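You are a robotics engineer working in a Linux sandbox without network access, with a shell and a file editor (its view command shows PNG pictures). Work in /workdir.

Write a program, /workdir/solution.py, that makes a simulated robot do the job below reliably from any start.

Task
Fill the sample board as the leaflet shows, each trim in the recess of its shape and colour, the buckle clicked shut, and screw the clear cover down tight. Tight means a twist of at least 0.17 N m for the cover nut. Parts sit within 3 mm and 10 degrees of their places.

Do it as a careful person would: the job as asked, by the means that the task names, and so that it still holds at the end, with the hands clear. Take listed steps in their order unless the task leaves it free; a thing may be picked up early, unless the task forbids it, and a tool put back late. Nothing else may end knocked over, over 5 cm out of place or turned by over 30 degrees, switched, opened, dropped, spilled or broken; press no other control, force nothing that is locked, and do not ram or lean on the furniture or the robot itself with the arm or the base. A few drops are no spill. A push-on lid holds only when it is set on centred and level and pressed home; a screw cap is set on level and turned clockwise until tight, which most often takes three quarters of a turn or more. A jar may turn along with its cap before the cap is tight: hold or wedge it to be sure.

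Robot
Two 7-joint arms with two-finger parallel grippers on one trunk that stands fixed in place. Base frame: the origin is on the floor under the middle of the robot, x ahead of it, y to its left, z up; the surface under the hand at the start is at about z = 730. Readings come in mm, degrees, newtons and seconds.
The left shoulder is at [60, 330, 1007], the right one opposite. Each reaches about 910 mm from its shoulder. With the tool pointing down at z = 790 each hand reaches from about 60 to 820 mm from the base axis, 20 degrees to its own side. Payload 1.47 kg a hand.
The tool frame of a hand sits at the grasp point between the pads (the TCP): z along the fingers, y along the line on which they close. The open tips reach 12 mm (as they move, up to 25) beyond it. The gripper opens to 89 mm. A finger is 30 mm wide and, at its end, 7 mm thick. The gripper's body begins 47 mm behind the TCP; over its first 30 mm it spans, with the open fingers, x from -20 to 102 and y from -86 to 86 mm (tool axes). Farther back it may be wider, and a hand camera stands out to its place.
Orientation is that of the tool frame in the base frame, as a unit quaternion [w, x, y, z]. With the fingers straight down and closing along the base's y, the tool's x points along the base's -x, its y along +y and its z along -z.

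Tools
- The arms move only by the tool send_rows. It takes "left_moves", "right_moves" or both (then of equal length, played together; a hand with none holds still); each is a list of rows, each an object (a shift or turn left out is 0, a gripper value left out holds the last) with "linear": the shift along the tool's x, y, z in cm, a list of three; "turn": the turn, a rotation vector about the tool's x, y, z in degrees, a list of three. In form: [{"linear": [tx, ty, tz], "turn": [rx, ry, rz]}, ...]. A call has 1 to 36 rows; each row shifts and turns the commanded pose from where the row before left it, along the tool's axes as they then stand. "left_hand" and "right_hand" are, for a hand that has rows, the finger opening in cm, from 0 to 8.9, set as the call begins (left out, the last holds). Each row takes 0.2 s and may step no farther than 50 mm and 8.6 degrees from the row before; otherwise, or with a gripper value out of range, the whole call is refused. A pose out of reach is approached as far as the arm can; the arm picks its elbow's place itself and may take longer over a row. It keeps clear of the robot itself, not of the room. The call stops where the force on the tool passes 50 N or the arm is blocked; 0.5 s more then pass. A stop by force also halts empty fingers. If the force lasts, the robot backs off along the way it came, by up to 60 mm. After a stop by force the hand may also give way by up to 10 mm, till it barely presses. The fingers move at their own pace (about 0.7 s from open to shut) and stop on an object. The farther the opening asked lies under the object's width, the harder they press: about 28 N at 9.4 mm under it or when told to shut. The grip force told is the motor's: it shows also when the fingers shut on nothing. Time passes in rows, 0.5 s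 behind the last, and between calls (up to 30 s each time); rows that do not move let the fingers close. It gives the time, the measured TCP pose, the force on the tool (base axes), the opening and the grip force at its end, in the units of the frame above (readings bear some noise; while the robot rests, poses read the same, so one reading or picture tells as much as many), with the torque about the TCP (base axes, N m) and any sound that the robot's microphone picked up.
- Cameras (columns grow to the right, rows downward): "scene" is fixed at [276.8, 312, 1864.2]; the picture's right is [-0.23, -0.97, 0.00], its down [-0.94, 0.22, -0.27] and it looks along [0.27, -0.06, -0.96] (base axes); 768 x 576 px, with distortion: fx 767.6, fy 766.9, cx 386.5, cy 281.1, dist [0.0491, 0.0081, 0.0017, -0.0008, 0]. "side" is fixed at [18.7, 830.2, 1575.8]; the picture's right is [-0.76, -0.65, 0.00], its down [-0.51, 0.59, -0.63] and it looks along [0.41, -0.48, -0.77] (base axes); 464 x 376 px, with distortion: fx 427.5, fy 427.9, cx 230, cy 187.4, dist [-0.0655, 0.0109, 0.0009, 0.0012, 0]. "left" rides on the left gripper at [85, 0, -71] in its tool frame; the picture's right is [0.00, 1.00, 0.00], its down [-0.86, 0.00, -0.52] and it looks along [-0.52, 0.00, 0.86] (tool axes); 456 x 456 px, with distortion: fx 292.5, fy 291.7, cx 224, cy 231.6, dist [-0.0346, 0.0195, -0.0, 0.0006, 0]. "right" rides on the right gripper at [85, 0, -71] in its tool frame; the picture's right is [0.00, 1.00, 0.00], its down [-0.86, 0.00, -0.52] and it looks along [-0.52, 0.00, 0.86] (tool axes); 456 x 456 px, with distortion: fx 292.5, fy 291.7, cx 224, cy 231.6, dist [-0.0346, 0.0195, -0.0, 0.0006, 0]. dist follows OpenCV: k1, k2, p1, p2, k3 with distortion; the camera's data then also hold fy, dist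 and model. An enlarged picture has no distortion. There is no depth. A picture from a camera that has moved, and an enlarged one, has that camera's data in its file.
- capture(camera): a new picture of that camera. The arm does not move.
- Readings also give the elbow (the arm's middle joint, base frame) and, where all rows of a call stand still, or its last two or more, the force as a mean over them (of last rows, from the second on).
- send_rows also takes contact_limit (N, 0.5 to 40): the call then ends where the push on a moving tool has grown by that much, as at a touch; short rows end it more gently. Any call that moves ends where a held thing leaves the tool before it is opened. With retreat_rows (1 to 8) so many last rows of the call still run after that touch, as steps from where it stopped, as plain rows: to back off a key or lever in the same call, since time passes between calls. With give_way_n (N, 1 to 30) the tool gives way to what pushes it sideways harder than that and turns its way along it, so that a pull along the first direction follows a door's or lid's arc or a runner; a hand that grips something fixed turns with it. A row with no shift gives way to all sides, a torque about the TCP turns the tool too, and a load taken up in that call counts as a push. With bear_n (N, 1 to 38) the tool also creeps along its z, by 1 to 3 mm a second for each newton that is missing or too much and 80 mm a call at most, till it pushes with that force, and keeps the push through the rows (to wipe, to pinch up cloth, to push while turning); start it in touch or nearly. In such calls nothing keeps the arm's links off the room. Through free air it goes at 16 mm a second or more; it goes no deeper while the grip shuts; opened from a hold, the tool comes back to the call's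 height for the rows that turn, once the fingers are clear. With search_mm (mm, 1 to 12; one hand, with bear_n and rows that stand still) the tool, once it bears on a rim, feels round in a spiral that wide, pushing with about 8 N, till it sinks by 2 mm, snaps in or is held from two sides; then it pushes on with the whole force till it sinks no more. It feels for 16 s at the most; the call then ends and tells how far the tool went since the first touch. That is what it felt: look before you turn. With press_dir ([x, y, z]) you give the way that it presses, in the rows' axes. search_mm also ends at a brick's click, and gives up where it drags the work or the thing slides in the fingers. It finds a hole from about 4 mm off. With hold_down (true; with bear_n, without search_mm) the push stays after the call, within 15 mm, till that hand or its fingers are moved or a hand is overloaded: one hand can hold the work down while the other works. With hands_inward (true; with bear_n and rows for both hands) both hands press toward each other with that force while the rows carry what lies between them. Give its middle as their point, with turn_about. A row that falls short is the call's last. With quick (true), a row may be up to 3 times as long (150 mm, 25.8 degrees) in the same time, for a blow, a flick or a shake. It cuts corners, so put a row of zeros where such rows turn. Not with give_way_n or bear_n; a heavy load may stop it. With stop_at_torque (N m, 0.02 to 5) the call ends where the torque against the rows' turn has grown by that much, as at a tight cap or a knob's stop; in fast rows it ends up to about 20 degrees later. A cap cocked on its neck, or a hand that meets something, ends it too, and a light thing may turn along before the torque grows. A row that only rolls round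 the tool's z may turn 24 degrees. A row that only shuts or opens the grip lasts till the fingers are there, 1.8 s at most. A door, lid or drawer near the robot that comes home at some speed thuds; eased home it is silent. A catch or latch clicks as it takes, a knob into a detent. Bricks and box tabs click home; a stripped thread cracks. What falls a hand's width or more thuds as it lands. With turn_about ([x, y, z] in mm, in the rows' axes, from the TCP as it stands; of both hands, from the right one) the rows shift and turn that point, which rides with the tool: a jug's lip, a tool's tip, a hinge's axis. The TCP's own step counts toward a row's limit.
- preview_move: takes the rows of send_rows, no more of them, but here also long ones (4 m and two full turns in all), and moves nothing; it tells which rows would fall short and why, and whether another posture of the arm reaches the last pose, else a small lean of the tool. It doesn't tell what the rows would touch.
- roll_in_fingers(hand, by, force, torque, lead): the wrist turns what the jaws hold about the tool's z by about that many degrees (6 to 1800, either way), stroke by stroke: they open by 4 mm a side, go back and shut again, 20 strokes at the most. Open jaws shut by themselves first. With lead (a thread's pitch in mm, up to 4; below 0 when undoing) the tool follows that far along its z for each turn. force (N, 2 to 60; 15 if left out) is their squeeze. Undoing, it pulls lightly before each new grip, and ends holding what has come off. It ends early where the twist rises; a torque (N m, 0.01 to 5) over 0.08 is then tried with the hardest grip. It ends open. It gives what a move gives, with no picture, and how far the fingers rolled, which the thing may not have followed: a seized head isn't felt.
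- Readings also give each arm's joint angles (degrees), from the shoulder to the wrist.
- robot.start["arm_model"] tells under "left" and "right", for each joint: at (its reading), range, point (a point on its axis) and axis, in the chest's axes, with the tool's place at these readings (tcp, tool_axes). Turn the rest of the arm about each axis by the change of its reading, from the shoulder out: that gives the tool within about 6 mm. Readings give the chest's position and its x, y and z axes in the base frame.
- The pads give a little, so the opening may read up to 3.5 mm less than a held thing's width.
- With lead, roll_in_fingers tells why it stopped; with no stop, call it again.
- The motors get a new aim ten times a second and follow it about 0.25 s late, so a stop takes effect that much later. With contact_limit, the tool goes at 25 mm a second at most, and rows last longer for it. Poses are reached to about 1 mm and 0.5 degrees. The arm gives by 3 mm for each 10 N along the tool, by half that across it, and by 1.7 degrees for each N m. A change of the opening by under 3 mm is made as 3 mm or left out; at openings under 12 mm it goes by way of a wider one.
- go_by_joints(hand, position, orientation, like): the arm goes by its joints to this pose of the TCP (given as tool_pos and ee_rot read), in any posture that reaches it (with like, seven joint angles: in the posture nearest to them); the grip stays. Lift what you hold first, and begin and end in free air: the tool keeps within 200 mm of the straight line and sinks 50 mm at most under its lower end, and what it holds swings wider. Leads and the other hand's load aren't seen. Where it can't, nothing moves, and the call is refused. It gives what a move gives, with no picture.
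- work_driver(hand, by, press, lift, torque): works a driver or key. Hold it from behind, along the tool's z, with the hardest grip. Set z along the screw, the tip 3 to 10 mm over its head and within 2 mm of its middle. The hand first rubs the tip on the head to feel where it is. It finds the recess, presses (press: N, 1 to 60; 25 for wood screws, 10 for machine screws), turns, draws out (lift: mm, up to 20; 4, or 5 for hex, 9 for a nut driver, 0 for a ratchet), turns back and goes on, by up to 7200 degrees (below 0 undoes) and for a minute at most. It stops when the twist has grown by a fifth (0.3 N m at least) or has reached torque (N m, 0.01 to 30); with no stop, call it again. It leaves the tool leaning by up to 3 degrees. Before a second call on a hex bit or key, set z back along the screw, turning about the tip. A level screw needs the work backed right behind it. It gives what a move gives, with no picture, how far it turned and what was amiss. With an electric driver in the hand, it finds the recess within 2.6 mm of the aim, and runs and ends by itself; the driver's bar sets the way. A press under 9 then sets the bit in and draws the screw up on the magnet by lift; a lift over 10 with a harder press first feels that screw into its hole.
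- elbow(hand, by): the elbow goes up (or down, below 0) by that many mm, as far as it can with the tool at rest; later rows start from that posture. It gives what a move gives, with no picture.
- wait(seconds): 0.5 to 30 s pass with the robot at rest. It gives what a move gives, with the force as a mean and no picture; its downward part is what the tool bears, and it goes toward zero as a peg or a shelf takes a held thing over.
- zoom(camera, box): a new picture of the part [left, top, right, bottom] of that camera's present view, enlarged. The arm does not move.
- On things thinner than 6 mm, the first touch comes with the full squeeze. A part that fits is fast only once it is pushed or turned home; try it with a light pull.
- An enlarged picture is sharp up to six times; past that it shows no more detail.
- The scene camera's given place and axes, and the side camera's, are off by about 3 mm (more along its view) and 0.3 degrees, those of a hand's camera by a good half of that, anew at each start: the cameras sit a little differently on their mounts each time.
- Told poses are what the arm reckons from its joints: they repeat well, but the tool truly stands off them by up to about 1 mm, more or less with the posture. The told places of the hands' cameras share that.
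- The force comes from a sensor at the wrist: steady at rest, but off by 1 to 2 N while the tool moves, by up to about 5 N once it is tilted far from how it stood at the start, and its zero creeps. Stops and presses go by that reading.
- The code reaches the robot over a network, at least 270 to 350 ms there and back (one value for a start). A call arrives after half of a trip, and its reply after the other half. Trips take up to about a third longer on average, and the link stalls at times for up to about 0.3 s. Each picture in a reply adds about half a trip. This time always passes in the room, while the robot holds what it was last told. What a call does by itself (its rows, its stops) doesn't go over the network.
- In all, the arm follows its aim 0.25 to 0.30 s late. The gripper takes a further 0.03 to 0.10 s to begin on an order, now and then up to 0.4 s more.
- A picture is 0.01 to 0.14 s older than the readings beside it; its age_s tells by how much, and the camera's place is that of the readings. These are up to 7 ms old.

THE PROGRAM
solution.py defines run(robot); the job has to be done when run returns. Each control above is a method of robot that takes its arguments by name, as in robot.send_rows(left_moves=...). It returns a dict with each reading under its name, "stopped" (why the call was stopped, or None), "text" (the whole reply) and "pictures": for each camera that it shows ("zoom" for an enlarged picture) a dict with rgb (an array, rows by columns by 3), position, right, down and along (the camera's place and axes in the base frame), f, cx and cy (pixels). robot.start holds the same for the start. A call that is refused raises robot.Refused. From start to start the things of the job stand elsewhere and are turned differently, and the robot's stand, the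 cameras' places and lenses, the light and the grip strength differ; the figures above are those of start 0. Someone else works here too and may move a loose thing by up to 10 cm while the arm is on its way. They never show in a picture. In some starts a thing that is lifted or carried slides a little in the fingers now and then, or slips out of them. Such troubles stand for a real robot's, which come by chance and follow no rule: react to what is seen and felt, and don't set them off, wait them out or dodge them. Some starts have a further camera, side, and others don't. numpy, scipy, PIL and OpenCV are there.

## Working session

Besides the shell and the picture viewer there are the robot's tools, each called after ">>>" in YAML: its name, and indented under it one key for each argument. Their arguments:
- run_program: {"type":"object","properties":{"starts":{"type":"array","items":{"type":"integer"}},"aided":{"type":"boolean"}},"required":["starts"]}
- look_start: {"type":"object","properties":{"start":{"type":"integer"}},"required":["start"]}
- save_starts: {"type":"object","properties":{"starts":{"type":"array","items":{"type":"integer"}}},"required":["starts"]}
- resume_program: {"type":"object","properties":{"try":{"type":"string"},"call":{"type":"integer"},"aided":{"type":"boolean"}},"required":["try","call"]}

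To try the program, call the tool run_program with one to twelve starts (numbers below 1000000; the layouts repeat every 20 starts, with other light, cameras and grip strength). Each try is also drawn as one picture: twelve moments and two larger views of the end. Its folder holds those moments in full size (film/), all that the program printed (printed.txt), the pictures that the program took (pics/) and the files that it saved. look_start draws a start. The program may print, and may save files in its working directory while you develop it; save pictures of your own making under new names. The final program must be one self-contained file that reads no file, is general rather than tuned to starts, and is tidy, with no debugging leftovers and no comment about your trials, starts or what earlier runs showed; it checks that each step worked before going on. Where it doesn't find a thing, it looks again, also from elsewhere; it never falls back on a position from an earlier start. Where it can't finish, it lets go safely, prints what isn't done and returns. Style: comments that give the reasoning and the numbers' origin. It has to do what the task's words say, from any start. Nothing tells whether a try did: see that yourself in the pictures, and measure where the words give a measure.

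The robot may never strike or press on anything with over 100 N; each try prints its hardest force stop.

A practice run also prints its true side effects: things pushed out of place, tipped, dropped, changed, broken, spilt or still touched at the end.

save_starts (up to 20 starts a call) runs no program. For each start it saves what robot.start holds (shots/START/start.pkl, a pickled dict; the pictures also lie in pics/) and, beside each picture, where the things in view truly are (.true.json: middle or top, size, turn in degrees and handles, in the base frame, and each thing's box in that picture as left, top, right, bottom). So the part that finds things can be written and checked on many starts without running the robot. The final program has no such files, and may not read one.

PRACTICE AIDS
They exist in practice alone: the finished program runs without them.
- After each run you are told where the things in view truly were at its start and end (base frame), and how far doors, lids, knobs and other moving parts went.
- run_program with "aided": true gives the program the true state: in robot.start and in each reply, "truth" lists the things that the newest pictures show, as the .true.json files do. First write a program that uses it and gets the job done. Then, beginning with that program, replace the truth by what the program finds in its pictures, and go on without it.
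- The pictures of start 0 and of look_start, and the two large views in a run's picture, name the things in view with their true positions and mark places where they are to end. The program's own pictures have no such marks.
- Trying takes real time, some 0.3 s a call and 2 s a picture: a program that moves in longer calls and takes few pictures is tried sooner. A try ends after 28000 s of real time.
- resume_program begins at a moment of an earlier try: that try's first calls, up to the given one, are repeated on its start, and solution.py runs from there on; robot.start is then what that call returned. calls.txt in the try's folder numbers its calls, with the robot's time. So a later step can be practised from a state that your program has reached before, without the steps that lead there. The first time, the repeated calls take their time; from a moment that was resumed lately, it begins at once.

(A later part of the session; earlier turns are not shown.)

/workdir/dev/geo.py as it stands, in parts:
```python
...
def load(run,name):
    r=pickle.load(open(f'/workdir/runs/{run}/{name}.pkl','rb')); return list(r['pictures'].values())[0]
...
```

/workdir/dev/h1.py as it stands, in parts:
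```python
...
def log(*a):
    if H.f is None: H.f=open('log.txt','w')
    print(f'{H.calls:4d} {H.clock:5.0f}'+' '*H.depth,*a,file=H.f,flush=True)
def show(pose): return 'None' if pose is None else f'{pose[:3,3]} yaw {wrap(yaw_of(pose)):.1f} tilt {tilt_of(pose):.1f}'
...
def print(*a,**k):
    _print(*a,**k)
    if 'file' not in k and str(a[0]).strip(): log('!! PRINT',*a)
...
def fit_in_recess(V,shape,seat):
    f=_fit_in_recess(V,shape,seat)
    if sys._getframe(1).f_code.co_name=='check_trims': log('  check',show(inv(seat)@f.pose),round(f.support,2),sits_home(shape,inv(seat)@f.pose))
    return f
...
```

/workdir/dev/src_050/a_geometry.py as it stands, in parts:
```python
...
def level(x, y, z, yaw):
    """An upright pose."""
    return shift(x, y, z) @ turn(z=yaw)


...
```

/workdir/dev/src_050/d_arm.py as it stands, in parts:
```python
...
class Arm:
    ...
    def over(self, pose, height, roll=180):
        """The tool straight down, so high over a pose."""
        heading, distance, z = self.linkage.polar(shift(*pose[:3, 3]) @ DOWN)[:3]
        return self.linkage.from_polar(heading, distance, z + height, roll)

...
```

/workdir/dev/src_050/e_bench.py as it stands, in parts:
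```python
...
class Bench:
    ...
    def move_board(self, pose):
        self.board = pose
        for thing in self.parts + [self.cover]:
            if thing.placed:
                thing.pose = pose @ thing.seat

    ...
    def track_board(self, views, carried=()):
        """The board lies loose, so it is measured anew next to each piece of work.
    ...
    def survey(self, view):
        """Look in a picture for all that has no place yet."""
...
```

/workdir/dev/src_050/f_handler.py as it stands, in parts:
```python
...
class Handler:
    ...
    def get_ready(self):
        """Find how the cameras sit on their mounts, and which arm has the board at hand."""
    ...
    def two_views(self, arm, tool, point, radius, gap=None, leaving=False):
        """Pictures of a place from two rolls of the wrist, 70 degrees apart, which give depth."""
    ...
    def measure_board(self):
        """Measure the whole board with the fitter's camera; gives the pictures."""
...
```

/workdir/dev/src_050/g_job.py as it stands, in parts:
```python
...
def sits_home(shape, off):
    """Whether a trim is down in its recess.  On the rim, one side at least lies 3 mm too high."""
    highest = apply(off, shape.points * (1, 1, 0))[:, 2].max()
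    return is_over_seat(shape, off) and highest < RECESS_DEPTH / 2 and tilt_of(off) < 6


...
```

```bash
cd /workdir && cat dev/build.sh; cat dev/h1.py; cat dev/core.py; cat dev/sub.py; ls dev | tr '\n' ' '; sed -n 1,60p src/c_finding.py
```

```text
#!/bin/bash
# usage: build.sh [dev harness files...]
cd /workdir; cat src/*.py "$@" > solution.py; python3 -m py_compile solution.py && wc -l solution.py; rm -rf __pycache__

# ---- dev harness
import pickle, time, os, traceback, sys, functools
np.set_printoptions(precision=2,suppress=True,linewidth=200)
class H: spent={}; f=None; t0=time.time(); n=0; truth={}; clock=0; depth=0; calls=0; job=None
def log(*a):
    if H.f is None: H.f=open('log.txt','w')
    print(f'{H.calls:4d} {H.clock:5.0f}'+' '*H.depth,*a,file=H.f,flush=True)
def show(pose): return 'None' if pose is None else f'{pose[:3,3]} yaw {wrap(yaw_of(pose)):.1f} tilt {tilt_of(pose):.1f}'
def vs_truth(thing,pose):
    if not H.truth or thing.shape in (NUT,PLUG,COVER): return ''
    m=apply(pose,thing.shape.middle); t=min(H.truth,key=lambda t:norm(np.array(t['centre'])-(0,0,730)-m))
    return f"truth err {m-t['centre']+(0,0,730)} {wrap(yaw_of(pose)-t['yaw']+(90 if thing.shape is SOCKET else 0),180):.0f} tilt {t['tilt']}"
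class Spy:
    def __init__(s,robot): s.r=robot; s.start=robot.start; s.Refused=robot.Refused
    def __getattr__(s,k):
        def call(**kw):
            t=time.time()
            try: r=getattr(s.r,k)(**kw)
            except s.Refused as e: log('!! REFUSED',k,e); raise
            H.spent[k]=H.spent.get(k,0)+time.time()-t; H.last=r; H.calls+=1; H.clock=r.get('clock',H.clock)
            if k=='zoom' and r.get('truth'): H.truth=r['truth'] if isinstance(r['truth'],list) else r['truth']['things']
            for l in r['text'].splitlines():
                if 'heard' in l: log('!!',l)
            known=('clock','left_','right_','left joints','right joints','chest','heard','stopped','picture','stops so far')
            odd=[l for l in r['text'].splitlines() if l.strip() and not l.startswith(known)]
            if odd and k=='send_rows' and not r.get('stopped'): log('!! text',odd)
            if r.get('stopped') and not ('contact_limit' in kw or 'stop_at_torque' in kw) or 'left the' in str(r.get('stopped')) or 'passed its limit' in str(r.get('stopped')): log('!! stopped',k,r['stopped'])
            return r
        return call
def hook(cls,name,after=None,before=None):
    f=getattr(cls,name)
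    def g(*a,**k):
        b=before(*a,**k) if before else None
        try: r=f(*a,**k)
        except Setback as e:
            if not hasattr(e,"logged"):
                e.logged=1; log('!! SETBACK in',name,e,sups())
                if name=='pass_over': log('!! goal',show(a[2]),'at',show(a[1].pose),a[1].joints)
            raise
        if after: after(r,b,*a,**k)
        return r
    setattr(cls,name,g)
def keepview(v,b,s,*a,**k):
    H.n+=1; v.n=H.n; os.makedirs('views',exist_ok=True)
    pickle.dump(dict(rgb=cv2.imencode('.png',v.rgb)[1],pose=v.pose,focal=v.focal,centre=v.centre,blind=np.packbits(v.blind),table=v.table,tool=getattr(s,'pose',None),gap=getattr(s,'gap',None),held=s.hold.pose if getattr(s,'hold',None) else None,board=H.job.bench.board,rack=H.job.bench.rack,truth=H.truth,poses={t.name:t.pose for t in H.job.bench.known()}),open(f'views/{H.n}.pkl','wb'))
Arm.force=property(lambda s:np.array(H.last.get(s.side+'_wrist_force',(0,0,0))))
_best_of=best_of; H.sup=[]
def best_of(fits):
    f=_best_of(fits); fr=sys._getframe(1).f_code.co_name
    if fr not in ('likeliest','<listcomp>'): H.sup.append(round(float(f.support),2))
    return f
def sups(): s,H.sup=H.sup,[]; return f'sup {s[-4:]} view {H.n}'
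_print=print
def print(*a,**k):
    _print(*a,**k)
    if 'file' not in k and str(a[0]).strip(): log('!! PRINT',*a)
hook(Arm,'look',keepview); hook(Camera,'overview',lambda v,b,s,n: keepview(v,b,s) if n==3 else None)
hook(Arm,'calibrate',lambda r,b,s: log('cal',s.side,round(r,2),s.camera.error[:3,3]))
hook(Arm,'raise_elbow',lambda r,b,s: log('elbow',b.round(),'->',s.joints.round()) if b is not s.joints and abs(s.joints[2])>30 else None,lambda s:s.joints)
hook(Arm,'true_up',lambda r,b,s,*a: log('true up',rotation_of(inv(b)@s.camera.error)),lambda s,*a:s.camera.error)
hook(Handler,'__init__',lambda r,b,s,robot: setattr(H,'job',s))
hook(Bench,'recheck',lambda r,b,s,v: log('recheck lost',[t.name for t in b if t.pose is None],'board',s.board is not None),lambda s,v:s.known())
hook(Bench,'survey',lambda r,b,s,v: log('survey',show(s.board),'missing',[p.name for p in s.parts+[s.cover] if p.pose is None],sups()))
hook(Handler,'pass_over'); hook(Handler,'widen_gap',lambda r,b,s,t: log('!! widen',(inv(s.bench.board)@s.fitter.pose)[:3,3],s.fitter.force))
hook(Arm,'set_out',lambda r,b,s,g: log('set out',s.side,s.linkage.polar(s.pose).round(),s.joints.round()))
hook(Handler,'measure_board',lambda r,b,s: log('board',show(s.bench.board),sups()))
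hook(Bench,'track_board',lambda r,b,s,*a: log('  track',apply(s.board@inv(b),H.job.fitter.pose[:3,3])-H.job.fitter.pose[:3,3],round(yaw_of(s.board)-yaw_of(b),2),sups()),lambda s,*a:s.board)
hook(Handler,'locate',lambda r,b,s,arm,t,V: log(' locate',t.name,show(t.pose),'moved',t.middle-b,vs_truth(t,t.pose),sups()),lambda s,arm,t,V:t.middle)
hook(Handler,'seize',lambda r,b,s,arm,t,g: log(' take',t.name,arm.side,g.kind,'polar',arm.linkage.polar(g.tool).round(),'gap',round(g.gap),round(g.width,1),arm.gap,H.last[arm.side+'_grip_force'],'N held',arm.hold.pose[:3,3],'F',arm.force,sups()))
hook(Handler,'take'); hook(Handler,'put_aside',lambda r,b,s,arm,g: log(' aside',show(g)))
hook(Job,'slide_off_rim',lambda r,b,s,t: log('!! slide',r))
hook(Bench,'guess_place',lambda r,b,s,v,t: log('!! guess',t.name,show(r)))
hook(Planner,'mere_look',lambda r,b,s,t: log('!! mere look',t.name,show(t.pose)))
hook(Arm,'see_hold',lambda r,b,arm: log('  hold',(arm.hold.pose-b)[:3,3],rotation_of(arm.hold.pose@inv(b)),vs_truth(arm.hold.thing,arm.carried()),sups()),lambda arm:arm.hold.pose)
hook(Arm,'lower',lambda r,b,arm,pose,*a,**k: log('  lower',(inv(pose)@arm.carried())[:3,3],round(wrap(yaw_of(arm.carried())-yaw_of(pose)),1),'F',arm.force))
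hook(Handler,'empty_hands',lambda r,b,s: log('emptied',b) if b else None,lambda s:[(a.hold.thing.name,a.gap) for a in s.arms if a.hold])
hook(Job,'is_seated',lambda r,b,s,t,*a: log('SEATED' if r else '!! NOT seated',t.name,show(inv(s.bench.board@t.seat)@t.pose),vs_truth(t,t.pose),sups()))
hook(Job,'plug_offset',lambda r,b,s: log('plug offset',round(r,2),'gap before',b,show(inv(s.bench.socket.pose)@s.bench.plug.pose),sups()),lambda s:(H.squeezed if hasattr(H,'squeezed') else None))
hook(Arm,'grip',None,lambda s,g: setattr(H,'squeezed',(s.gap,H.last.get(s.side+'_grip_force'),s.force)))
hook(Job,'start_plug',lambda r,b,s,p: log('pushed',(inv(s.bench.socket.pose)@s.fitter.pose)[:3,3]-(38.3,0,0),s.fitter.force,s.fitter.stopped))
hook(Job,'measure_cover',lambda r,b,s: log('cover',show(s.bench.cover.pose),'rel',show(inv(s.bench.board)@s.bench.cover.pose),sups()))
hook(Job,'grip_nut',lambda r,b,s,n,roll: log('  nut',n.pose[:3,3]-(s.bench.board@n.seat)[:3,3],roll,'preload',round(r,2),s.fitter.gap,sups()))
hook(Job,'turn_nut',lambda r,b,s,*a: log('  turn',a,r,round(b-s.fitter.linkage.polar(s.fitter.pose)[3]),H.squeezed),lambda s,*a:s.fitter.linkage.polar(s.fitter.pose)[3])
hook(Job,'set_on_stud',lambda r,b,s,n: log('on stud',n.pose[:3,3]-(s.bench.board@n.seat)[:3,3],sups()))
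for _n in ('seat_trim','shut_buckle','lay_cover','screw_down','check_trims'): hook(Job,_n,lambda r,b,s,*a,_n=_n: log('DONE',_n,*[t.name for t in a]) if _n!='seat_trim' else None)
_fit_in_recess=fit_in_recess
def fit_in_recess(V,shape,seat):
    f=_fit_in_recess(V,shape,seat)
    if sys._getframe(1).f_code.co_name=='check_trims': log('  check',show(inv(seat)@f.pose),round(f.support,2),sits_home(shape,inv(seat)@f.pose))
    return f
def prepare(job): pass
def run(robot):
    try:
        job=Job(Spy(robot)); prepare(job)
        try: job.work()
        finally: job.finish()
    except Exception: log('!!',traceback.format_exc())
    log('real',round(time.time()-H.t0),{k:round(v) for k,v in H.spent.items()},'cpu',round(time.process_time()))
    _print(' '*3000)
import glob,sys,pickle,json,time
sys.path.insert(0,'/workdir/dev')
exec(compile(''.join(open(f).read() for f in sorted(glob.glob('/workdir/src/*.py'))),'/workdir/dev/joined.py','exec'))
open('/workdir/dev/joined.py','w').write(''.join(open(f).read() for f in sorted(glob.glob('/workdir/src/*.py'))))
from mont import mont
np.set_printoptions(precision=2,suppress=True,linewidth=200)
def draw(view,items,scale=1,crop=None,edges=None):
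    im=(255*(view.rgb/255.)**.6).astype(np.uint8)[:,:,::-1]; o=np.zeros(2)
    if crop is not None:
        c=view.project(crop[0]); r=int(crop[1]/view.pixel_size(crop[0])); o=np.rint(c)-r
        im=cv2.getRectSubPix(np.ascontiguousarray(im),(2*r+1,2*r+1),tuple(np.rint(c))); scale=crop[2]/(2*r+1)
    im=cv2.resize(im,None,fx=scale,fy=scale,interpolation=cv2.INTER_CUBIC if scale>1 else cv2.INTER_AREA)
    for shape,pose in items:
        p,n=(edges or visible_edges)(view,shape,pose)
        for u in (view.project(apply(pose,p))-o+.5)*scale-.5:
            if abs(u).max()<1e4: cv2.circle(im,tuple(np.rint(u*16).astype(int)),14,(0,0,255),-1,cv2.LINE_AA,4)
    return im
def show(pose): return f'{pose[:3,3]} yaw {wrap(yaw_of(pose)):.1f} tilt {tilt_of(pose):.1f}'
def oldview(run,name):
    pic=list(pickle.load(open(f'/workdir/runs/{run}/{name}.pkl','rb'))['pictures'].values())[0]
    D0=np.load('/workdir/dev/ba.npy')[:6]+np.array([0,.517,-.856,0,0,0])*5.8
    T=shift(*(pic['position']-[0,0,730])); T[:3,:3]=Rotation.from_matrix(np.array([pic['right'],pic['down'],pic['along']]).T).as_matrix()
    return View(pic['rgb'],T@shift(*D0[:3])@turn(*D0[3:]),pic['f'],(pic['cx'],pic['cy']))
def load(run,name):
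    d=pickle.load(open(f'/workdir/runs/{run}/{name}.pkl','rb')); v=View(d['rgb'],d['pose'],d['focal'],d['centre'],d.get('table',np.float32((-.44,4.35,.03)))); v.blind=d['blind']; v.d=d; return v
def blinded(view,im):
    c,_=cv2.findContours(cv2.resize(view.blind.astype(np.uint8),im.shape[1::-1],interpolation=cv2.INTER_NEAREST),cv2.RETR_LIST,cv2.CHAIN_APPROX_SIMPLE)
    return cv2.drawContours(np.ascontiguousarray(im),c,-1,(0,255,255),1)

def view(run,n):
    d=pickle.load(open(glob.glob(f'/workdir/runs/{run}*/views/{n}.pkl')[0],'rb')); rgb=cv2.imdecode(d['rgb'],1); v=View(rgb,d['pose'],d['focal'],d['centre'],d['table']); v.blind=np.unpackbits(d['blind'])[:rgb[...,0].size].reshape(rgb.shape[:2])>0; v.d=d; return v
def sub(path, old, new):
    s=open(path).read(); assert s.count(old)==1,(path,old,s.count(old)); open(path,'w').write(s.replace(old,new))
A,B,C,D,E,F,G=['/workdir/src/'+n+'.py' for n in 'a_geometry b_vision c_finding d_arm e_bench f_handler g_job'.split()]
H='/workdir/dev/h1.py'
NOTES.md ba.npy ba.py build.sh c1.py c2.py c3.py c4.py c5.py c6.py c7.py c8.py cams.pkl col.py core.py d1.py d2.py d3.py d4.py d5.py d6.py d7.py d8.py d9.py dims.py dims2.py e1.py e2.py e3.py e4.py e_buckle.py e_cover.py ends.py ev.sh ext.py f1.py f2.py f3.py f4.py f5.py f6.py f7.py fake.py fing.npy fing.py fing2.py fing3.py g1.py g2.py g3.py g4.py g5.py g6.py g7.py g8.py g9.py geo.py h0.py h1.py i1.py i2.py i3.py j1.py j2.py j3.py j4.py j5.py j6.py j7.py joined.py jolt.py k.py k1.py k2.py l2.sh lg.sh lib0.py m0.png m1.png m1.py m2.png m2.py m3.png m3.py m4.png m4.py m5.py mont.py n1.py n2.py n3.py n4.py n5.py orthos.npy p1.py p2.py p3.py p4.py p5.py p6.py p7.py parts.py pm.py probe.py rec.py see.py sl.py solution_034.py solution_045.py solution_050.py src_025 src_028 src_031 src_032 src_033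 src_038 src_044 src_045 src_050 src_pre_tidy su.sh sub.py t1.py t2.py t3.py tog.pkl tr.py v.png v1.png vw.py 

def best_of(fits):
    return max(fits, key=lambda fit: fit.support, default=Fit(None, 0.0))


def plainer(plain, odd):
    """The fit with fewer liberties, unless the other is clearly better."""
    return odd if odd.support > plain.support + 0.06 else plain


def scan(views, shape, pose, spread, rises=(0,), edges=visible_edges):
    """Shift a shape to where its edges meet most contrast: sideways, and toward the last camera."""
    sight = views[-1].pose[:3, 3] - apply(pose, shape.middle)
    steps = np.linspace(-spread, spread, 9)
    offsets = (box(steps, steps, (0,))[:, None] + np.outer(rises, sight / sight[2])).reshape(-1, 3)
    scores = np.zeros(len(offsets))
    for view in views:
        points, normals = edges(view, shape, pose)
        shown = np.flatnonzero(view.shows(apply(pose, points)))
        shown = shown[::len(shown) // 100 + 1]
        if len(shown):
            points = apply(pose, points[shown])
            pixels = view.project(points + offsets[:, None])
            across = normals[shown] * np.maximum(spread / 5 / view.pixel_size(points), 1)[:, None]
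            one, other = sample(view.smooth, pixels + across), sample(view.smooth, pixels - across)
            scores += np.minimum(abs(one - other).sum(2) / ((one + other).sum(2) + 80), 0.1).mean(1)
    return Fit(shift(*offsets[scores.argmax()]) @ pose, scores.max())


def refine_around(views, shape, pose, spread, freedom, reach, edges=visible_edges):
    """Edges lock on only from near by, so the fit is also begun where a scan suggests."""
    return best_of(refine(views, shape, start, freedom, reach, edges=edges)
                   for start in (pose, scan(views, shape, pose, spread, edges=edges).pose))


# ---------------------------------------------------------------- finding things

# Each paint's log red/green, log green and log blue/green, read off the things' faces.  The
# table's values are subtracted, which takes out the camera's exposure and colour cast.
PAINTS = {"table": (0, -0.1, 0), "wood": (0.5, -0.3, -0.25), "board": (0.3, 0.2, 0.02),
          "white": (0.2, 0.47, 0.17), "black": (0.18, -0.95, 0.18), "red": (1.38, -1.0, 0.12),
          "yellow": (0.43, 0, -1.05), "green": (-0.45, -0.3, -0.39), "blue": (-0.3, -0.5, 0.68),
          "purple": (0.45, -0.8, 0.7), "pink": (0.66, -0.25, 0.27), "orange": (0.81, -0.4, -0.58)}


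def tones(rgb):
    logs = np.log(rgb.astype(np.float32) + 4)
    return logs - logs[..., 1:2] * np.float32((1, 0, 1))


def table_tone(rgb, otherwise=None):
    """The table is the one large thing that is mildly green."""
    found = tones(cv2.resize(rgb, (120, 120), interpolation=cv2.INTER_AREA)).reshape(-1, 3)
    greenish = abs(-(found[:, 0] + found[:, 2]) / 2 - 0.22) < 0.11
    if otherwise is None or greenish.mean() > 0.2:
        return np.median(found[greenish], 0)
    return otherwise
```

```bash
cd /workdir && python3 dev/ends.py 050
```

```text
(no output)
```

View /workdir/dev/v.png

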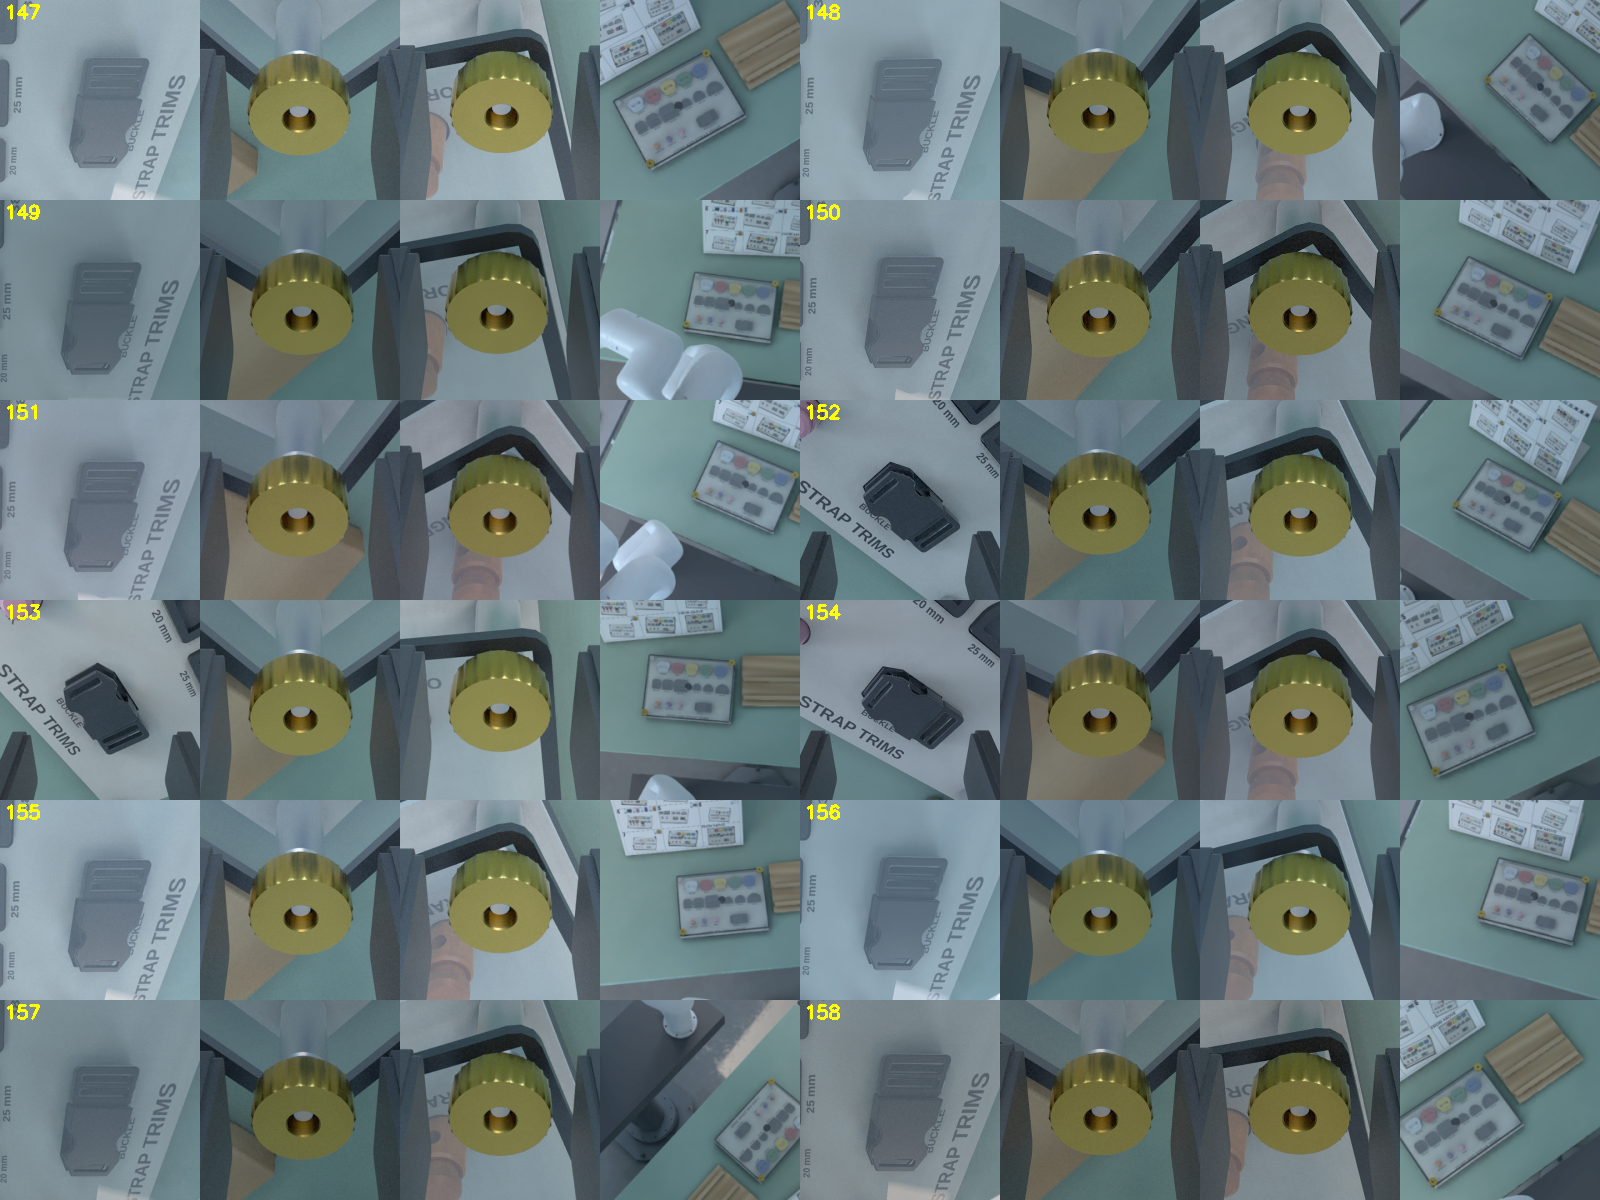

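```bash
cd /workdir && grep -l "def prepare" dev/*.py; cat dev/e_cover.py; tail -30 runs/049_start135/solution.py; ls runs/044_start1*/views | head -3; grep -n "cover \|check" runs/044_start123/log.txt | head -40
```

```text
dev/e2.py
dev/e3.py
dev/e4.py
dev/h1.py
def tiles(arm):
    w,h=arm.camera.whole.size; V=[]
    for a,b in itertools.product((0,.5),(0,.35)):
        v=arm.camera.window(a*w,b*h,(a+.5)*w,(b+.5)*h); v.blind=v.mask(apply(arm.pose,s) for s in finger_solids(arm.gap,1.5)+[box((-38, 38), (-55, 55), (-60, -45))]); V.append(v)
    return V
def experiment(robot):
    arm=setup(robot)['left']; B=level(514.3,299.5,0,-90.1); F=[]
    for yaw in (0,180):
        go(arm,shift(z=190)@B@turn(z=yaw)@DOWN); f=refine(tiles(arm),BOARD,B,(5,5,1,0,0,3)); F.append(f.pose); log(show(f.pose),f.support)
    B=between(*F,.5); d=arm.pose[:3,:3].T@(B[:3,3]-F[1][:3,3]); w=np.degrees(np.cross((0,0,1),d)/(190-15-8)); log(w)
    arm.camera.error=inv(arm.mount)@shift(z=8)@turn(*w)@shift(z=-8)@arm.mount@arm.camera.error
    C=level(539,604,0,3); G=shift(z=KNOB.free+24.8)@turn(z=180)@DOWN
    go(arm,shift(z=160)@C@G); f=refine(tiles(arm),COVER,C,(5,5,1,0,0,3)); C=f.pose; log('cover',show(C),yaw_of(C),f.support)
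    arm.move(shift(z=25)@C@G,gap=40); arm.move(C@G,pace=4,contact_limit=5)
    f=refine([keep('knob',arm.look(apply(C,(0,0,18)),25))],KNOB,C,(3,3,.3,0,0,0)); log('knob',show(f.pose),f.support)
    arm.grip(0); held=inv(arm.pose)@C; state('grip',arm); log(arm.text)
    def fit(n,held):
        V=tiles(arm); keep(n,arm.look(),tool=arm.pose,held=held); f=refine(V,COVER,arm.pose@held,(.3,.3,.3,1,3,3),2,arm.pose[:3,:3]); new=inv(arm.pose)@f.pose; log(n,new[:3,3],rotation_of(new@inv(held)),f.support); return new
    fit('gripped',held); arm.move(shift(z=70)@arm.aim,pace=10); state('lift',arm); held=fit('lifted',held)
    goal=B@shift(z=POST_TOP)@inv(held)
    go(arm,shift(z=22)@goal,100,pace=25); state('over',arm); held=fit('over',held); goal=B@shift(z=POST_TOP)@inv(held)
    arm.move(shift(z=16)@goal); ok=arm.move(shift(z=-2)@goal,pace=1,contact_limit=3); log(ok,show(inv(B)@arm.pose@held)); state('set',arm)
    arm.grip(40); arm.move(shift(z=140)@arm.aim); V=tiles(arm); keep('done',arm.look()); f=refine(V,COVER,B@shift(z=POST_TOP),ANY_WAY); log('result',show(inv(B)@f.pose),f.support)
    held=pick(arm,NUT,level(370.6,275.4,0,180),0,0,'nut')
    S=B@shift(*STUDS[1]); goal=level(*S[:2,3],STUD_TOP,180)@inv(held); go(arm,shift(z=22)@goal,115)
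    held=inhand(arm,NUT,held,'nut_over'); v=arm.look(apply(S,(0,0,45)),30); v.blind|=v.mask(apply(arm.pose@held,s) for s in NUT.solids); keep('stud',v,S=S)
    f=best_fit([v],Shape(STUD.solids,[lathe((r,44)) for r in (3.9,5.9)]),S,(3,3,.3,0,0,0),1,reach=1.); log('stud',f.pose[:3,3]-S[:3,3],f.support); S=f.pose
    goal=level(*S[:2,3],STUD_TOP,180)@inv(held); arm.move(shift(z=3)@goal); ok=arm.move(shift(z=-12)@goal,pace=1,contact_limit=3); log(ok,show(inv(S)@arm.pose@held)); state('on',arm)
    save(arm,B=B,S=S,held=held); keep('on',arm.look(apply(S,(0,0,52)),25))
    for k in range(4):
        r=arm.read(robot.roll_in_fingers(hand='left',by=1080,lead=1,torque=.25)); log(words(arm),show(inv(S)@arm.pose@held),r['stopped'],[k for k in r if not k.startswith(('left','right'))]); state('rolled',arm); keep(f'roll{k}',arm.look(apply(S,(0,0,52)),25))
def run(robot):
    r=robot.send_rows(left_moves=[{"linear":[0,0,-0.16]}],left_hand=4.99)
    print([l for l in r['text'].splitlines() if l.startswith(('left_tool','left_wrist','left_finger','heard'))])
    robot.wait(seconds=2)
runs/044_start100/views:
1.pkl
10.pklgrep: runs/044_start123/log.txt: No such file or directory
```

```bash
cd /workdir && cat dev/e4.py; echo ------; cat dev/e3.py; ls -d runs/044* ; grep -n "cover \|check" runs/044_start100/log.txt | head -30; ls shots | tr '\n' ' '
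```

```text
# practice: let go of each part once over an awkward place
_fetch=Handler.fetch
def fetch(s,thing,seat):
    r=_fetch(s,thing,seat)
    if thing not in H.dropped and thing in H.todrop:
        H.dropped.append(thing); arm,b,rng=s.fitter,s.bench,H.rng
        kind=rng.choice(H.kinds)
        if kind=='gap':
            p=apply(b.rack,(-115,rng.uniform(-70,30),0)); q=apply(inv(b.board),p); q[0]=148+(q[0]-148)*rng.uniform(0,1); p=apply(b.board,q)
        elif kind=='rack': p=apply(b.rack,(rng.uniform(-115,20),rng.uniform(-100,20),0))
        else: p=apply(b.board,(rng.uniform(-100,150),rng.uniform(-107,90),0))
        log('!! DROP',thing.name,kind)
        way=rng.choice((0,25))
        s.travel(arm,arm.over(shift(p[0],p[1]-way,0),75,np.clip(arm.linkage.polar(arm.aim)[3],60,300)))
        arm.move(shift(y=2*way,z=.01)@arm.aim,gap=arm.gap+15); arm.rise(30); arm.grip(0); s.feel_hold(arm)
    return r
Handler.fetch=fetch
def prepare(job):
    b=job.bench; H.dropped=[]; H.rng=np.random.default_rng(int(job.cameras[0].whole.focal*1000))
    H.kinds=['gap','gap','rack','rack','board']; H.todrop=b.parts
    job.steps={t:job.steps[t] for t in b.trims+[b.plug]}
------
def prepare(job):
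    b=job.bench
    job.steps={t:job.steps[t] for t in (b.socket,b.plug)}
TRIES=3
runs/044_start100
runs/044_start1051
runs/044_start115
runs/044_start127
runs/044_start128
runs/044_start129
runs/044_start130
runs/044_start131
runs/044_start132
runs/044_start133
runs/044_start134
runs/044_start45
3:  17    16 recheck lost [] board False
8:  41    65 recheck lost [] board True
136: 406   842   check [-0.59  0.04 -0.13] yaw 0.4 tilt 0.7 0.86 True
137: 406   842   check [ 0.51 -0.08 -0.09] yaw -0.1 tilt 1.4 0.8 True
138: 406   842   check [0.33 0.42 0.15] yaw -0.0 tilt 0.4 0.92 True
139: 406   842   check [-0.02 -0.98  0.3 ] yaw 0.7 tilt 0.3 0.9 True
140: 406   842   check [ 0.56 -0.92  0.67] yaw 0.4 tilt 0.6 0.86 True
141: 406   842   check [-0.07  0.52  0.03] yaw -0.1 tilt 0.4 0.73 True
142: 406   842   check [0.22 0.21 0.62] yaw -0.1 tilt 1.2 0.67 True
143: 406   842   check [ 0.4   0.07 -0.09] yaw -0.4 tilt 1.0 0.66 True
144: 406   842   check [-0.33 -0.12  0.03] yaw 0.0 tilt 0.9 0.67 True
145: 406   842   check [-0.16 -0.33  3.31] yaw 0.0 tilt 5.3 0.65 False
146: 406   842   check [ 0.91 -0.76  0.28] yaw 0.4 tilt 1.2 0.78 True
147: 406   842   check [0.5  1.31 0.66] yaw 0.7 tilt 4.0 0.67 False
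148: 406   842   check [ 0.14 -1.02  0.21] yaw -0.0 tilt 3.6 0.71 True
149: 406   842   check [ 0.83  0.78 -0.14] yaw 0.0 tilt 2.1 0.85 True
150: 406   842   check [ 0.68  0.4  -0.1 ] yaw -0.0 tilt 0.3 0.81 True
156: 424   876 DONE check_trims
158: 435   892 cover [539.57 605.23   0.96] yaw 3.0 tilt 0.3 rel [-304.09   24.74   -0.16] yaw 92.9 tilt 0.3 sup [0.66, 0.77] view 139
159: 439   904  take cover left square polar [ 30. 553.  33. 153.   0.   0.] gap 40 24.0 24.0 23.5 N held [-0.18  0.   31.35] F [-0.2  0.4  0.3] sup [0.69] view 140
162: 459   932 cover [516.1  301.81  42.11] yaw -89.9 tilt 0.0 rel [-0.7   0.81 40.98] yaw 0.0 tilt 0.0 sup [0.8, 0.82] view 143
163: 459   932 DONE lay_cover cover
164: 463   942  locate far cover nut [323.6  383.21   0.73] yaw -5.2 tilt 2.6 moved [-0.1  -0.8   0.73]  sup [0.13, 0.19, 0.71, 0.78] view 145
165: 467   951  take far cover nut left square polar [ 11. 269.  29.  88.   0.  -0.] gap 33 21.4 21.6 23.5 N held [ 0.37 -0.   28.44] F [0.3 0.7 0.6] sup [0.9] view 146
189: 560  1126 DONE screw_down far cover nut
190: 565  1139  locate near cover nut [371.84 276.27   1.54] yaw -2.8 tilt 0.0 moved [-0.03 -1.35  1.54]  sup [0.12, 0.19, 0.75, 0.8] view 170
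191: 569  1146  take near cover nut left square polar [-10. 316.  30. 172.   0.   0.] gap 33 21.4 22.0 24.0 N held [ 0.8  -0.   29.01] F [0.4 0.9 0.2] sup [0.82] view 171
215: 661  1312 DONE screw_down near cover nut
216: 663  1321 !! PRINT The board is filled and its cover is tight.
0 1 10 1000 1001 1002 1003 1004 1005 1006 1007 1008 1009 1010 1011 1012 1013 1014 1015 1016 1017 1018 1020 1021 1022 1023 1024 1025 1026 1027 1028 1029 1030 1031 1032 1033 1034 1035 1036 1037 1038 1039 1040 1041 1042 1043 1044 1045 1046 1047 1048 1049 1050 1051 1052 1053 1054 1055 1056 1057 1058 1059 1060 1061 1062 1063 1064 1065 1066 1067 1068 1069 1070 1071 1072 1073 1074 1075 1076 1077 1078 1079 1080 1081 1082 1083 1084 1085 1086 1087 1088 1089 1090 1091 1092 1093 1094 1095 1096 1097 1098 1099 11 115 12 13 14 15 16 17 18 19 2 20 21 22 23 24 25 26 27 28 29 3 30 31 32 33 34 35 36 37 38 39 4 5 6 7 8 9 
```

```bash
cd /workdir && cat > dev/jolt2.py <<'EOF'
import numpy as np
from scipy.spatial.transform import Rotation as R
def pose(r):
    w,x,y,z = r['left_ee_rot']; T=np.eye(4); T[:3,:3]=R.from_quat([x,y,z,w]).as_matrix(); T[:3,3]=r['left_tool_pos']; return T
def run(robot):
    rng=np.random.default_rng(2)
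    home=pose(robot.start); last=[robot.start]; prev=[None]
    def send(rows,**k):
        last[0]=robot.send_rows(left_moves=rows,**k); return last[0]
    def state():
        t=robot.capture(camera="scene")['truth']
        a=np.array([x['centre']+[x['yaw']] for x in t])
        d=0,0
        if prev[0] is not None:
            dd=abs(a-prev[0]); d=int(dd[:-1].sum()),int(dd[:-1].max())
            if d[1]>2: print('HOP',t[dd.max(1).argmax()]['name'],(a-prev[0])[dd.max(1).argmax()])
        prev[0]=a; return d
    state(); out=[]
    for n in range(120):
        goal=home.copy(); goal[:2,3]+=rng.normal(0,0.25,2)
        goal[:3,:3]=goal[:3,:3]@R.from_rotvec([0,0,np.radians(rng.uniform(0,20))]).as_matrix()
        d=np.linalg.inv(pose(last[0]))@goal
        rv=np.degrees(R.from_matrix(d[:3,:3]).as_rotvec()); c=int(np.linalg.norm(rv)/8)+1
        send([{'linear':(d[:3,3]/10).tolist()}]+[{'turn':(rv/c).tolist()}]*c)
        for g in GS: send([{}],left_hand=g)
        r=send([{'turn':[0,0,4]}]*int(rng.integers(3,8)),stop_at_torque=0.3)
        for g in RS: send([{}],left_hand=g)
        if n%2: out.append(state()[0])
    print(out,np.mean(out))
EOF
(cat dev/jolt2.py; echo "GS,RS=(2.4,0.95),(2.4,3.2)") > solution.py
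```

```text
(no output)
```

>>> resume_program:
  try: "050_start156"
  call: 717
  aided: true

```text
start 156: the program ran to its end; ended at 2705 s after 781 calls; force stops 0; side effects: none; picture: runs/062_start156/film.png
truly, at the start (base frame, mm): sample rope lock middle [402.0, 90.0, 736.0], turned 130.0 degrees; sample rope lock middle [408.0, -206.0, 736.0], turned -21.0 degrees; sample rope lock middle [445.0, -18.0, 736.0], turned 3.0 degrees; sample rope lock middle [543.0, -243.0, 736.0], turned -114.0 degrees; sample rope lock middle [478.0, -133.0, 736.0], turned -78.0 degrees; narrow ladder buckle middle [545.0, -50.0, 753.0], turned -90.0 degrees; medium ladder buckle middle [545.0, -110.0, 753.0], turned -90.0 degrees; wide ladder buckle middle [545.0, 25.0, 753.0], turned -90.0 degrees; narrow strap ring middle [610.0, 35.0, 752.0], turned -90.0 degrees; medium strap ring middle [610.0, -110.0, 752.0], turned -90.0 degrees; wide strap ring middle [610.0, -35.0, 752.0], turned -90.0 degrees; barrel toggle middle [362.0, -57.0, 743.0], turned -168.0 degrees; barrel toggle middle [413.0, 22.0, 743.0], turned 122.0 degrees; barrel toggle middle [596.0, -170.0, 737.0], turned -170.0 degrees; buckle socket middle [375.0, -112.0, 737.0], turned -12.0 degrees; board cover middle [544.0, 570.0, 743.0], turned -6.0 degrees
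truly, at the end (base frame, mm): sample rope lock middle [639.0, 352.0, 748.0], turned -89.0 degrees; sample rope lock middle [639.0, 302.0, 748.0], turned -90.0 degrees; sample rope lock middle [639.0, 252.0, 748.0], turned -90.0 degrees; sample rope lock middle [639.0, 201.0, 748.0], turned -90.0 degrees; sample rope lock middle [639.0, 152.0, 748.0], turned -91.0 degrees; narrow ladder buckle middle [577.0, 370.0, 746.0], turned -90.0 degrees; medium ladder buckle middle [577.0, 332.0, 746.0], turned -90.0 degrees; wide ladder buckle middle [578.0, 285.0, 746.0], turned -90.0 degrees; narrow strap ring middle [577.0, 230.0, 745.0], turned -91.0 degrees; medium strap ring middle [578.0, 189.0, 745.0], turned -90.0 degrees; wide strap ring middle [577.0, 140.0, 745.0], turned -90.0 degrees; barrel toggle middle [507.0, 356.0, 755.0], turned 89.0 degrees; barrel toggle middle [507.0, 318.0, 755.0], turned 90.0 degrees; barrel toggle middle [507.0, 279.0, 755.0], turned -84.0 degrees; buckle socket middle [507.0, 210.0, 749.0], turned 0.0 degrees; board cover middle [565.0, 252.0, 783.0], turned -90.0 degrees
[3, 4, 1, 0, 0, 0, 0, 0, 2, 6, 1, 0, 0, 2, 1, 3, 1, 2, 5, 1, 1, 0, 1, 2, 1, 1, 1, 0, 1, 1, 0, 2, 2, 2, 1, 2, 1, 4, 3, 0, 4, 0, 0, 0, 0, 0, 3, 1, 0, 1, 1, 1, 0, 1, 1, 1, 0, 1, 2, 1] 1.2666666666666666
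```

```bash
cd /workdir && (cat dev/jolt2.py; echo "GS,RS=(0.95,),(3.2,)") > solution.py
```

```text
(no output)
```

>>> resume_program:
  try: "050_start156"
  call: 717
  aided: true

```text
start 156: the program ran to its end; ended at 2339 s after 541 calls; force stops 0; side effects: none; picture: runs/063_start156/film.png
truly, at the start (base frame, mm): sample rope lock middle [402.0, 90.0, 736.0], turned 130.0 degrees; sample rope lock middle [408.0, -206.0, 736.0], turned -21.0 degrees; sample rope lock middle [445.0, -18.0, 736.0], turned 3.0 degrees; sample rope lock middle [543.0, -243.0, 736.0], turned -114.0 degrees; sample rope lock middle [478.0, -133.0, 736.0], turned -78.0 degrees; narrow ladder buckle middle [545.0, -50.0, 753.0], turned -90.0 degrees; medium ladder buckle middle [545.0, -110.0, 753.0], turned -90.0 degrees; wide ladder buckle middle [545.0, 25.0, 753.0], turned -90.0 degrees; narrow strap ring middle [610.0, 35.0, 752.0], turned -90.0 degrees; medium strap ring middle [610.0, -110.0, 752.0], turned -90.0 degrees; wide strap ring middle [610.0, -35.0, 752.0], turned -90.0 degrees; barrel toggle middle [362.0, -57.0, 743.0], turned -168.0 degrees; barrel toggle middle [413.0, 22.0, 743.0], turned 122.0 degrees; barrel toggle middle [596.0, -170.0, 737.0], turned -170.0 degrees; buckle socket middle [375.0, -112.0, 737.0], turned -12.0 degrees; board cover middle [544.0, 570.0, 743.0], turned -6.0 degrees
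truly, at the end (base frame, mm): sample rope lock middle [637.0, 352.0, 748.0], turned -89.0 degrees; sample rope lock middle [637.0, 303.0, 748.0], turned -91.0 degrees; sample rope lock middle [637.0, 252.0, 748.0], turned -90.0 degrees; sample rope lock middle [637.0, 201.0, 748.0], turned -90.0 degrees; sample rope lock middle [637.0, 152.0, 748.0], turned -91.0 degrees; narrow ladder buckle middle [575.0, 371.0, 746.0], turned -90.0 degrees; medium ladder buckle middle [575.0, 333.0, 746.0], turned -90.0 degrees; wide ladder buckle middle [576.0, 285.0, 746.0], turned -90.0 degrees; narrow strap ring middle [575.0, 230.0, 745.0], turned -91.0 degrees; medium strap ring middle [575.0, 189.0, 745.0], turned -91.0 degrees; wide strap ring middle [575.0, 141.0, 745.0], turned -90.0 degrees; barrel toggle middle [505.0, 357.0, 755.0], turned 89.0 degrees; barrel toggle middle [505.0, 318.0, 755.0], turned 90.0 degrees; barrel toggle middle [505.0, 280.0, 755.0], turned -84.0 degrees; buckle socket middle [504.0, 210.0, 749.0], turned 0.0 degrees; board cover middle [563.0, 252.0, 783.0], turned -90.0 degrees
[7, 7, 1, 14, 12, 4, 3, 2, 2, 2, 5, 10, 11, 5, 7, 8, 3, 0, 5, 5, 7, 6, 5, 0, 0, 1, 3, 1, 13, 17, 2, 10, 6, 0, 5, 0, 2, 5, 2, 2, 10, 9, 6, 7, 2, 7, 5, 8, 2, 1, 6, 6, 2, 3, 0, 3, 1, 4, 15, 3] 5.0
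```

```bash
cd /workdir && cp dev/solution_050.py solution.py && diff -rq src dev/src_050; ls runs | tail -3; sed -n 60,380p src/c_finding.py | grep -n "^def \|^class "; sed -n '/^def find_board/,/^def find_rack/p;/^def cross_hole/,/^$/p' src/c_finding.py
```

```text
061_start156
062_start156
063_start156
5:def along_sight(view, pose, point, rise):
11:class Chart:
56:def widen(image, radius):
62:def distance_to(mask):
66:def large_areas(mask):
73:def balanced(inner, outer):
78:def correlate(image, stencil):
82:def lay_stencil(chart, mask, inner, outer, yaws):
96:def find_board(view, chart, paints):
108:def find_rack(view, chart, paints):
122:def find_cover(view, chart, paints, over_board):
137:def match_outline(view, shape, colour, middle, radius, floor, taken=()):
166:def swung(shape, pose, *swing):
172:def likeliest(fits):
176:def confirm(views, shape, rough, freedom, reach=2.0):
184:def grazing_planes(view, colour, middle, radius):
206:def any_attitude(views, shape, colour, middle):
228:def find_nearby(views, shape, colour, pose):
253:def fit_held_part(view, tool, pose, shape, gap):
277:def fit_held_cover(view, tool, pose):
296:def patches(chart, mask):
304:def cross_hole(views, pose):
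def find_board(view, chart, paints):
    """A pale slab with its pattern of recesses."""
    stencil = Chart(0, 195)
    slab, recesses = stencil.draw(BOARD.solids), stencil.draw(RIMS)
    rough = lay_stencil(chart, paints["board"] | paints["white"], slab - recesses,
                        widen(slab, 10) - slab + recesses, range(0, 360, 3))
    # A fixed camera's told place is off along its view, so the slab may seem to float or sink.
    fit = plainer(*(refine([view], BOARD, rough.pose, (10, 10, z, 0, 0, 20), 5.0) for z in (0, 4)))
    pose = along_sight(view, fit.pose, fit.pose[:3, 3], -fit.pose[2, 3])
    return pose if rough.support > 0.5 and fit.support > 0.5 else None


def find_rack(view, chart, paints):
def cross_hole(views, pose):
    """An upright toggle's pose with y along its cord hole.
```

>>> save_starts:
  starts: [147,148,149,150,151,152,153,154,155,156,157,158]

```text
shots/147: start.pkl, pics/000_scene.true.json, pics/000_right.true.json, pics/000_left.true.json, pics/000_side.true.json
shots/148: start.pkl, pics/000_scene.true.json, pics/000_right.true.json, pics/000_left.true.json, pics/000_side.true.json
shots/149: start.pkl, pics/000_scene.true.json, pics/000_right.true.json, pics/000_left.true.json, pics/000_side.true.json
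shots/150: start.pkl, pics/000_scene.true.json, pics/000_right.true.json, pics/000_left.true.json, pics/000_side.true.json
shots/151: start.pkl, pics/000_scene.true.json, pics/000_right.true.json, pics/000_left.true.json, pics/000_side.true.json
shots/152: start.pkl, pics/000_scene.true.json, pics/000_right.true.json, pics/000_left.true.json, pics/000_side.true.json
shots/153: start.pkl, pics/000_scene.true.json, pics/000_right.true.json, pics/000_left.true.json, pics/000_side.true.json
shots/154: start.pkl, pics/000_scene.true.json, pics/000_right.true.json, pics/000_left.true.json, pics/000_side.true.json
shots/155: start.pkl, pics/000_scene.true.json, pics/000_right.true.json, pics/000_left.true.json, pics/000_side.true.json
shots/156: start.pkl, pics/000_scene.true.json, pics/000_right.true.json, pics/000_left.true.json, pics/000_side.true.json
shots/157: start.pkl, pics/000_scene.true.json, pics/000_right.true.json, pics/000_left.true.json, pics/000_side.true.json
shots/158: start.pkl, pics/000_scene.true.json, pics/000_right.true.json, pics/000_left.true.json, pics/000_side.true.json
```

```bash
cd /workdir && cat > dev/mk5.py <<'EOF'
import pickle,sys,json,numpy as np
n=sys.argv[1]
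s=pickle.load(open(f'/workdir/shots/{n}/start.pkl','rb'))
t=json.load(open(f'/workdir/shots/{n}/pics/000_scene.true.json'))
t=t if isinstance(t,list) else t['things']
c=[x for x in t if 'cover' in x['name']][0]
print('MODEL=',json.dumps(s['arm_model'],default=lambda a:np.asarray(a).tolist()))
print('COVER_AT=',(c['centre'][0],c['centre'][1],0,c['yaw']))
EOF
cat > dev/e5.py <<'EOF'

# practice: resume at the end of a finished try
class Resumed:
    def __init__(s,robot):
        s.r=robot; s.Refused=robot.Refused
        st=dict(robot.send_rows(left_moves=[{}],right_moves=[{}],left_hand=8.9,right_hand=8.9)); st['pictures']={}
        for c in ('scene','side','left','right'):
            try: st['pictures'][c]=robot.capture(camera=c)['pictures'][c]
            except robot.Refused: pass
        st['arm_model']=MODEL; s.start=st
    def __getattr__(s,k): return getattr(s.r,k)
def as_finished(job):
    b=job.bench; job.get_ready(); job.survey()
    for t in job.steps: t.placed=t.done=True
    b.move_board(b.board); b.cover_came_from=level(*COVER_AT)
_run=run
def run(robot): _run(Resumed(robot))
EOF
cat > dev/e6.py <<'EOF'
def prepare(job):
    as_finished(job); b=job.bench; arm=job.fitter
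    V=job.measure_board(); log('WIDE',[v.n for v in V])
    for t in b.trims:
        f=fit_in_recess(V,t.shape,t.pose); log('wide',t.name,show(inv(t.pose)@f.pose),round(f.support,2),sits_home(t.shape,inv(t.pose)@f.pose))
    for t in b.trims:
        V=job.two_views(arm,arm.over(t.pose,30),t.middle,60,60,leaving=True)
        b.track_board(V); f=fit_in_recess(V,t.shape,t.pose)
        log('close',[v.n for v in V],t.name,show(inv(t.pose)@f.pose),round(f.support,2),sits_home(t.shape,inv(t.pose)@f.pose))
EOF
python3 dev/mk5.py 156 > dev/model.py; cut -c1-200 dev/model.py; dev/build.sh dev/h1.py dev/model.py dev/e5.py dev/e6.py
```

```text
MODEL= {"left": {"at": [39.46, -15.11, -13.93, 115.95, -3.68, 78.75, -153.25], "range": [[-175.0, 175.0], [-116.0, 118.0], [-175.0, 175.0], [-3.0, 181.0], [-175.0, 175.0], [-95.0, 178.0], [-175.0, 175
COVER_AT= (544.0, 570.0, 0, -6.0)
2569 solution.py
```

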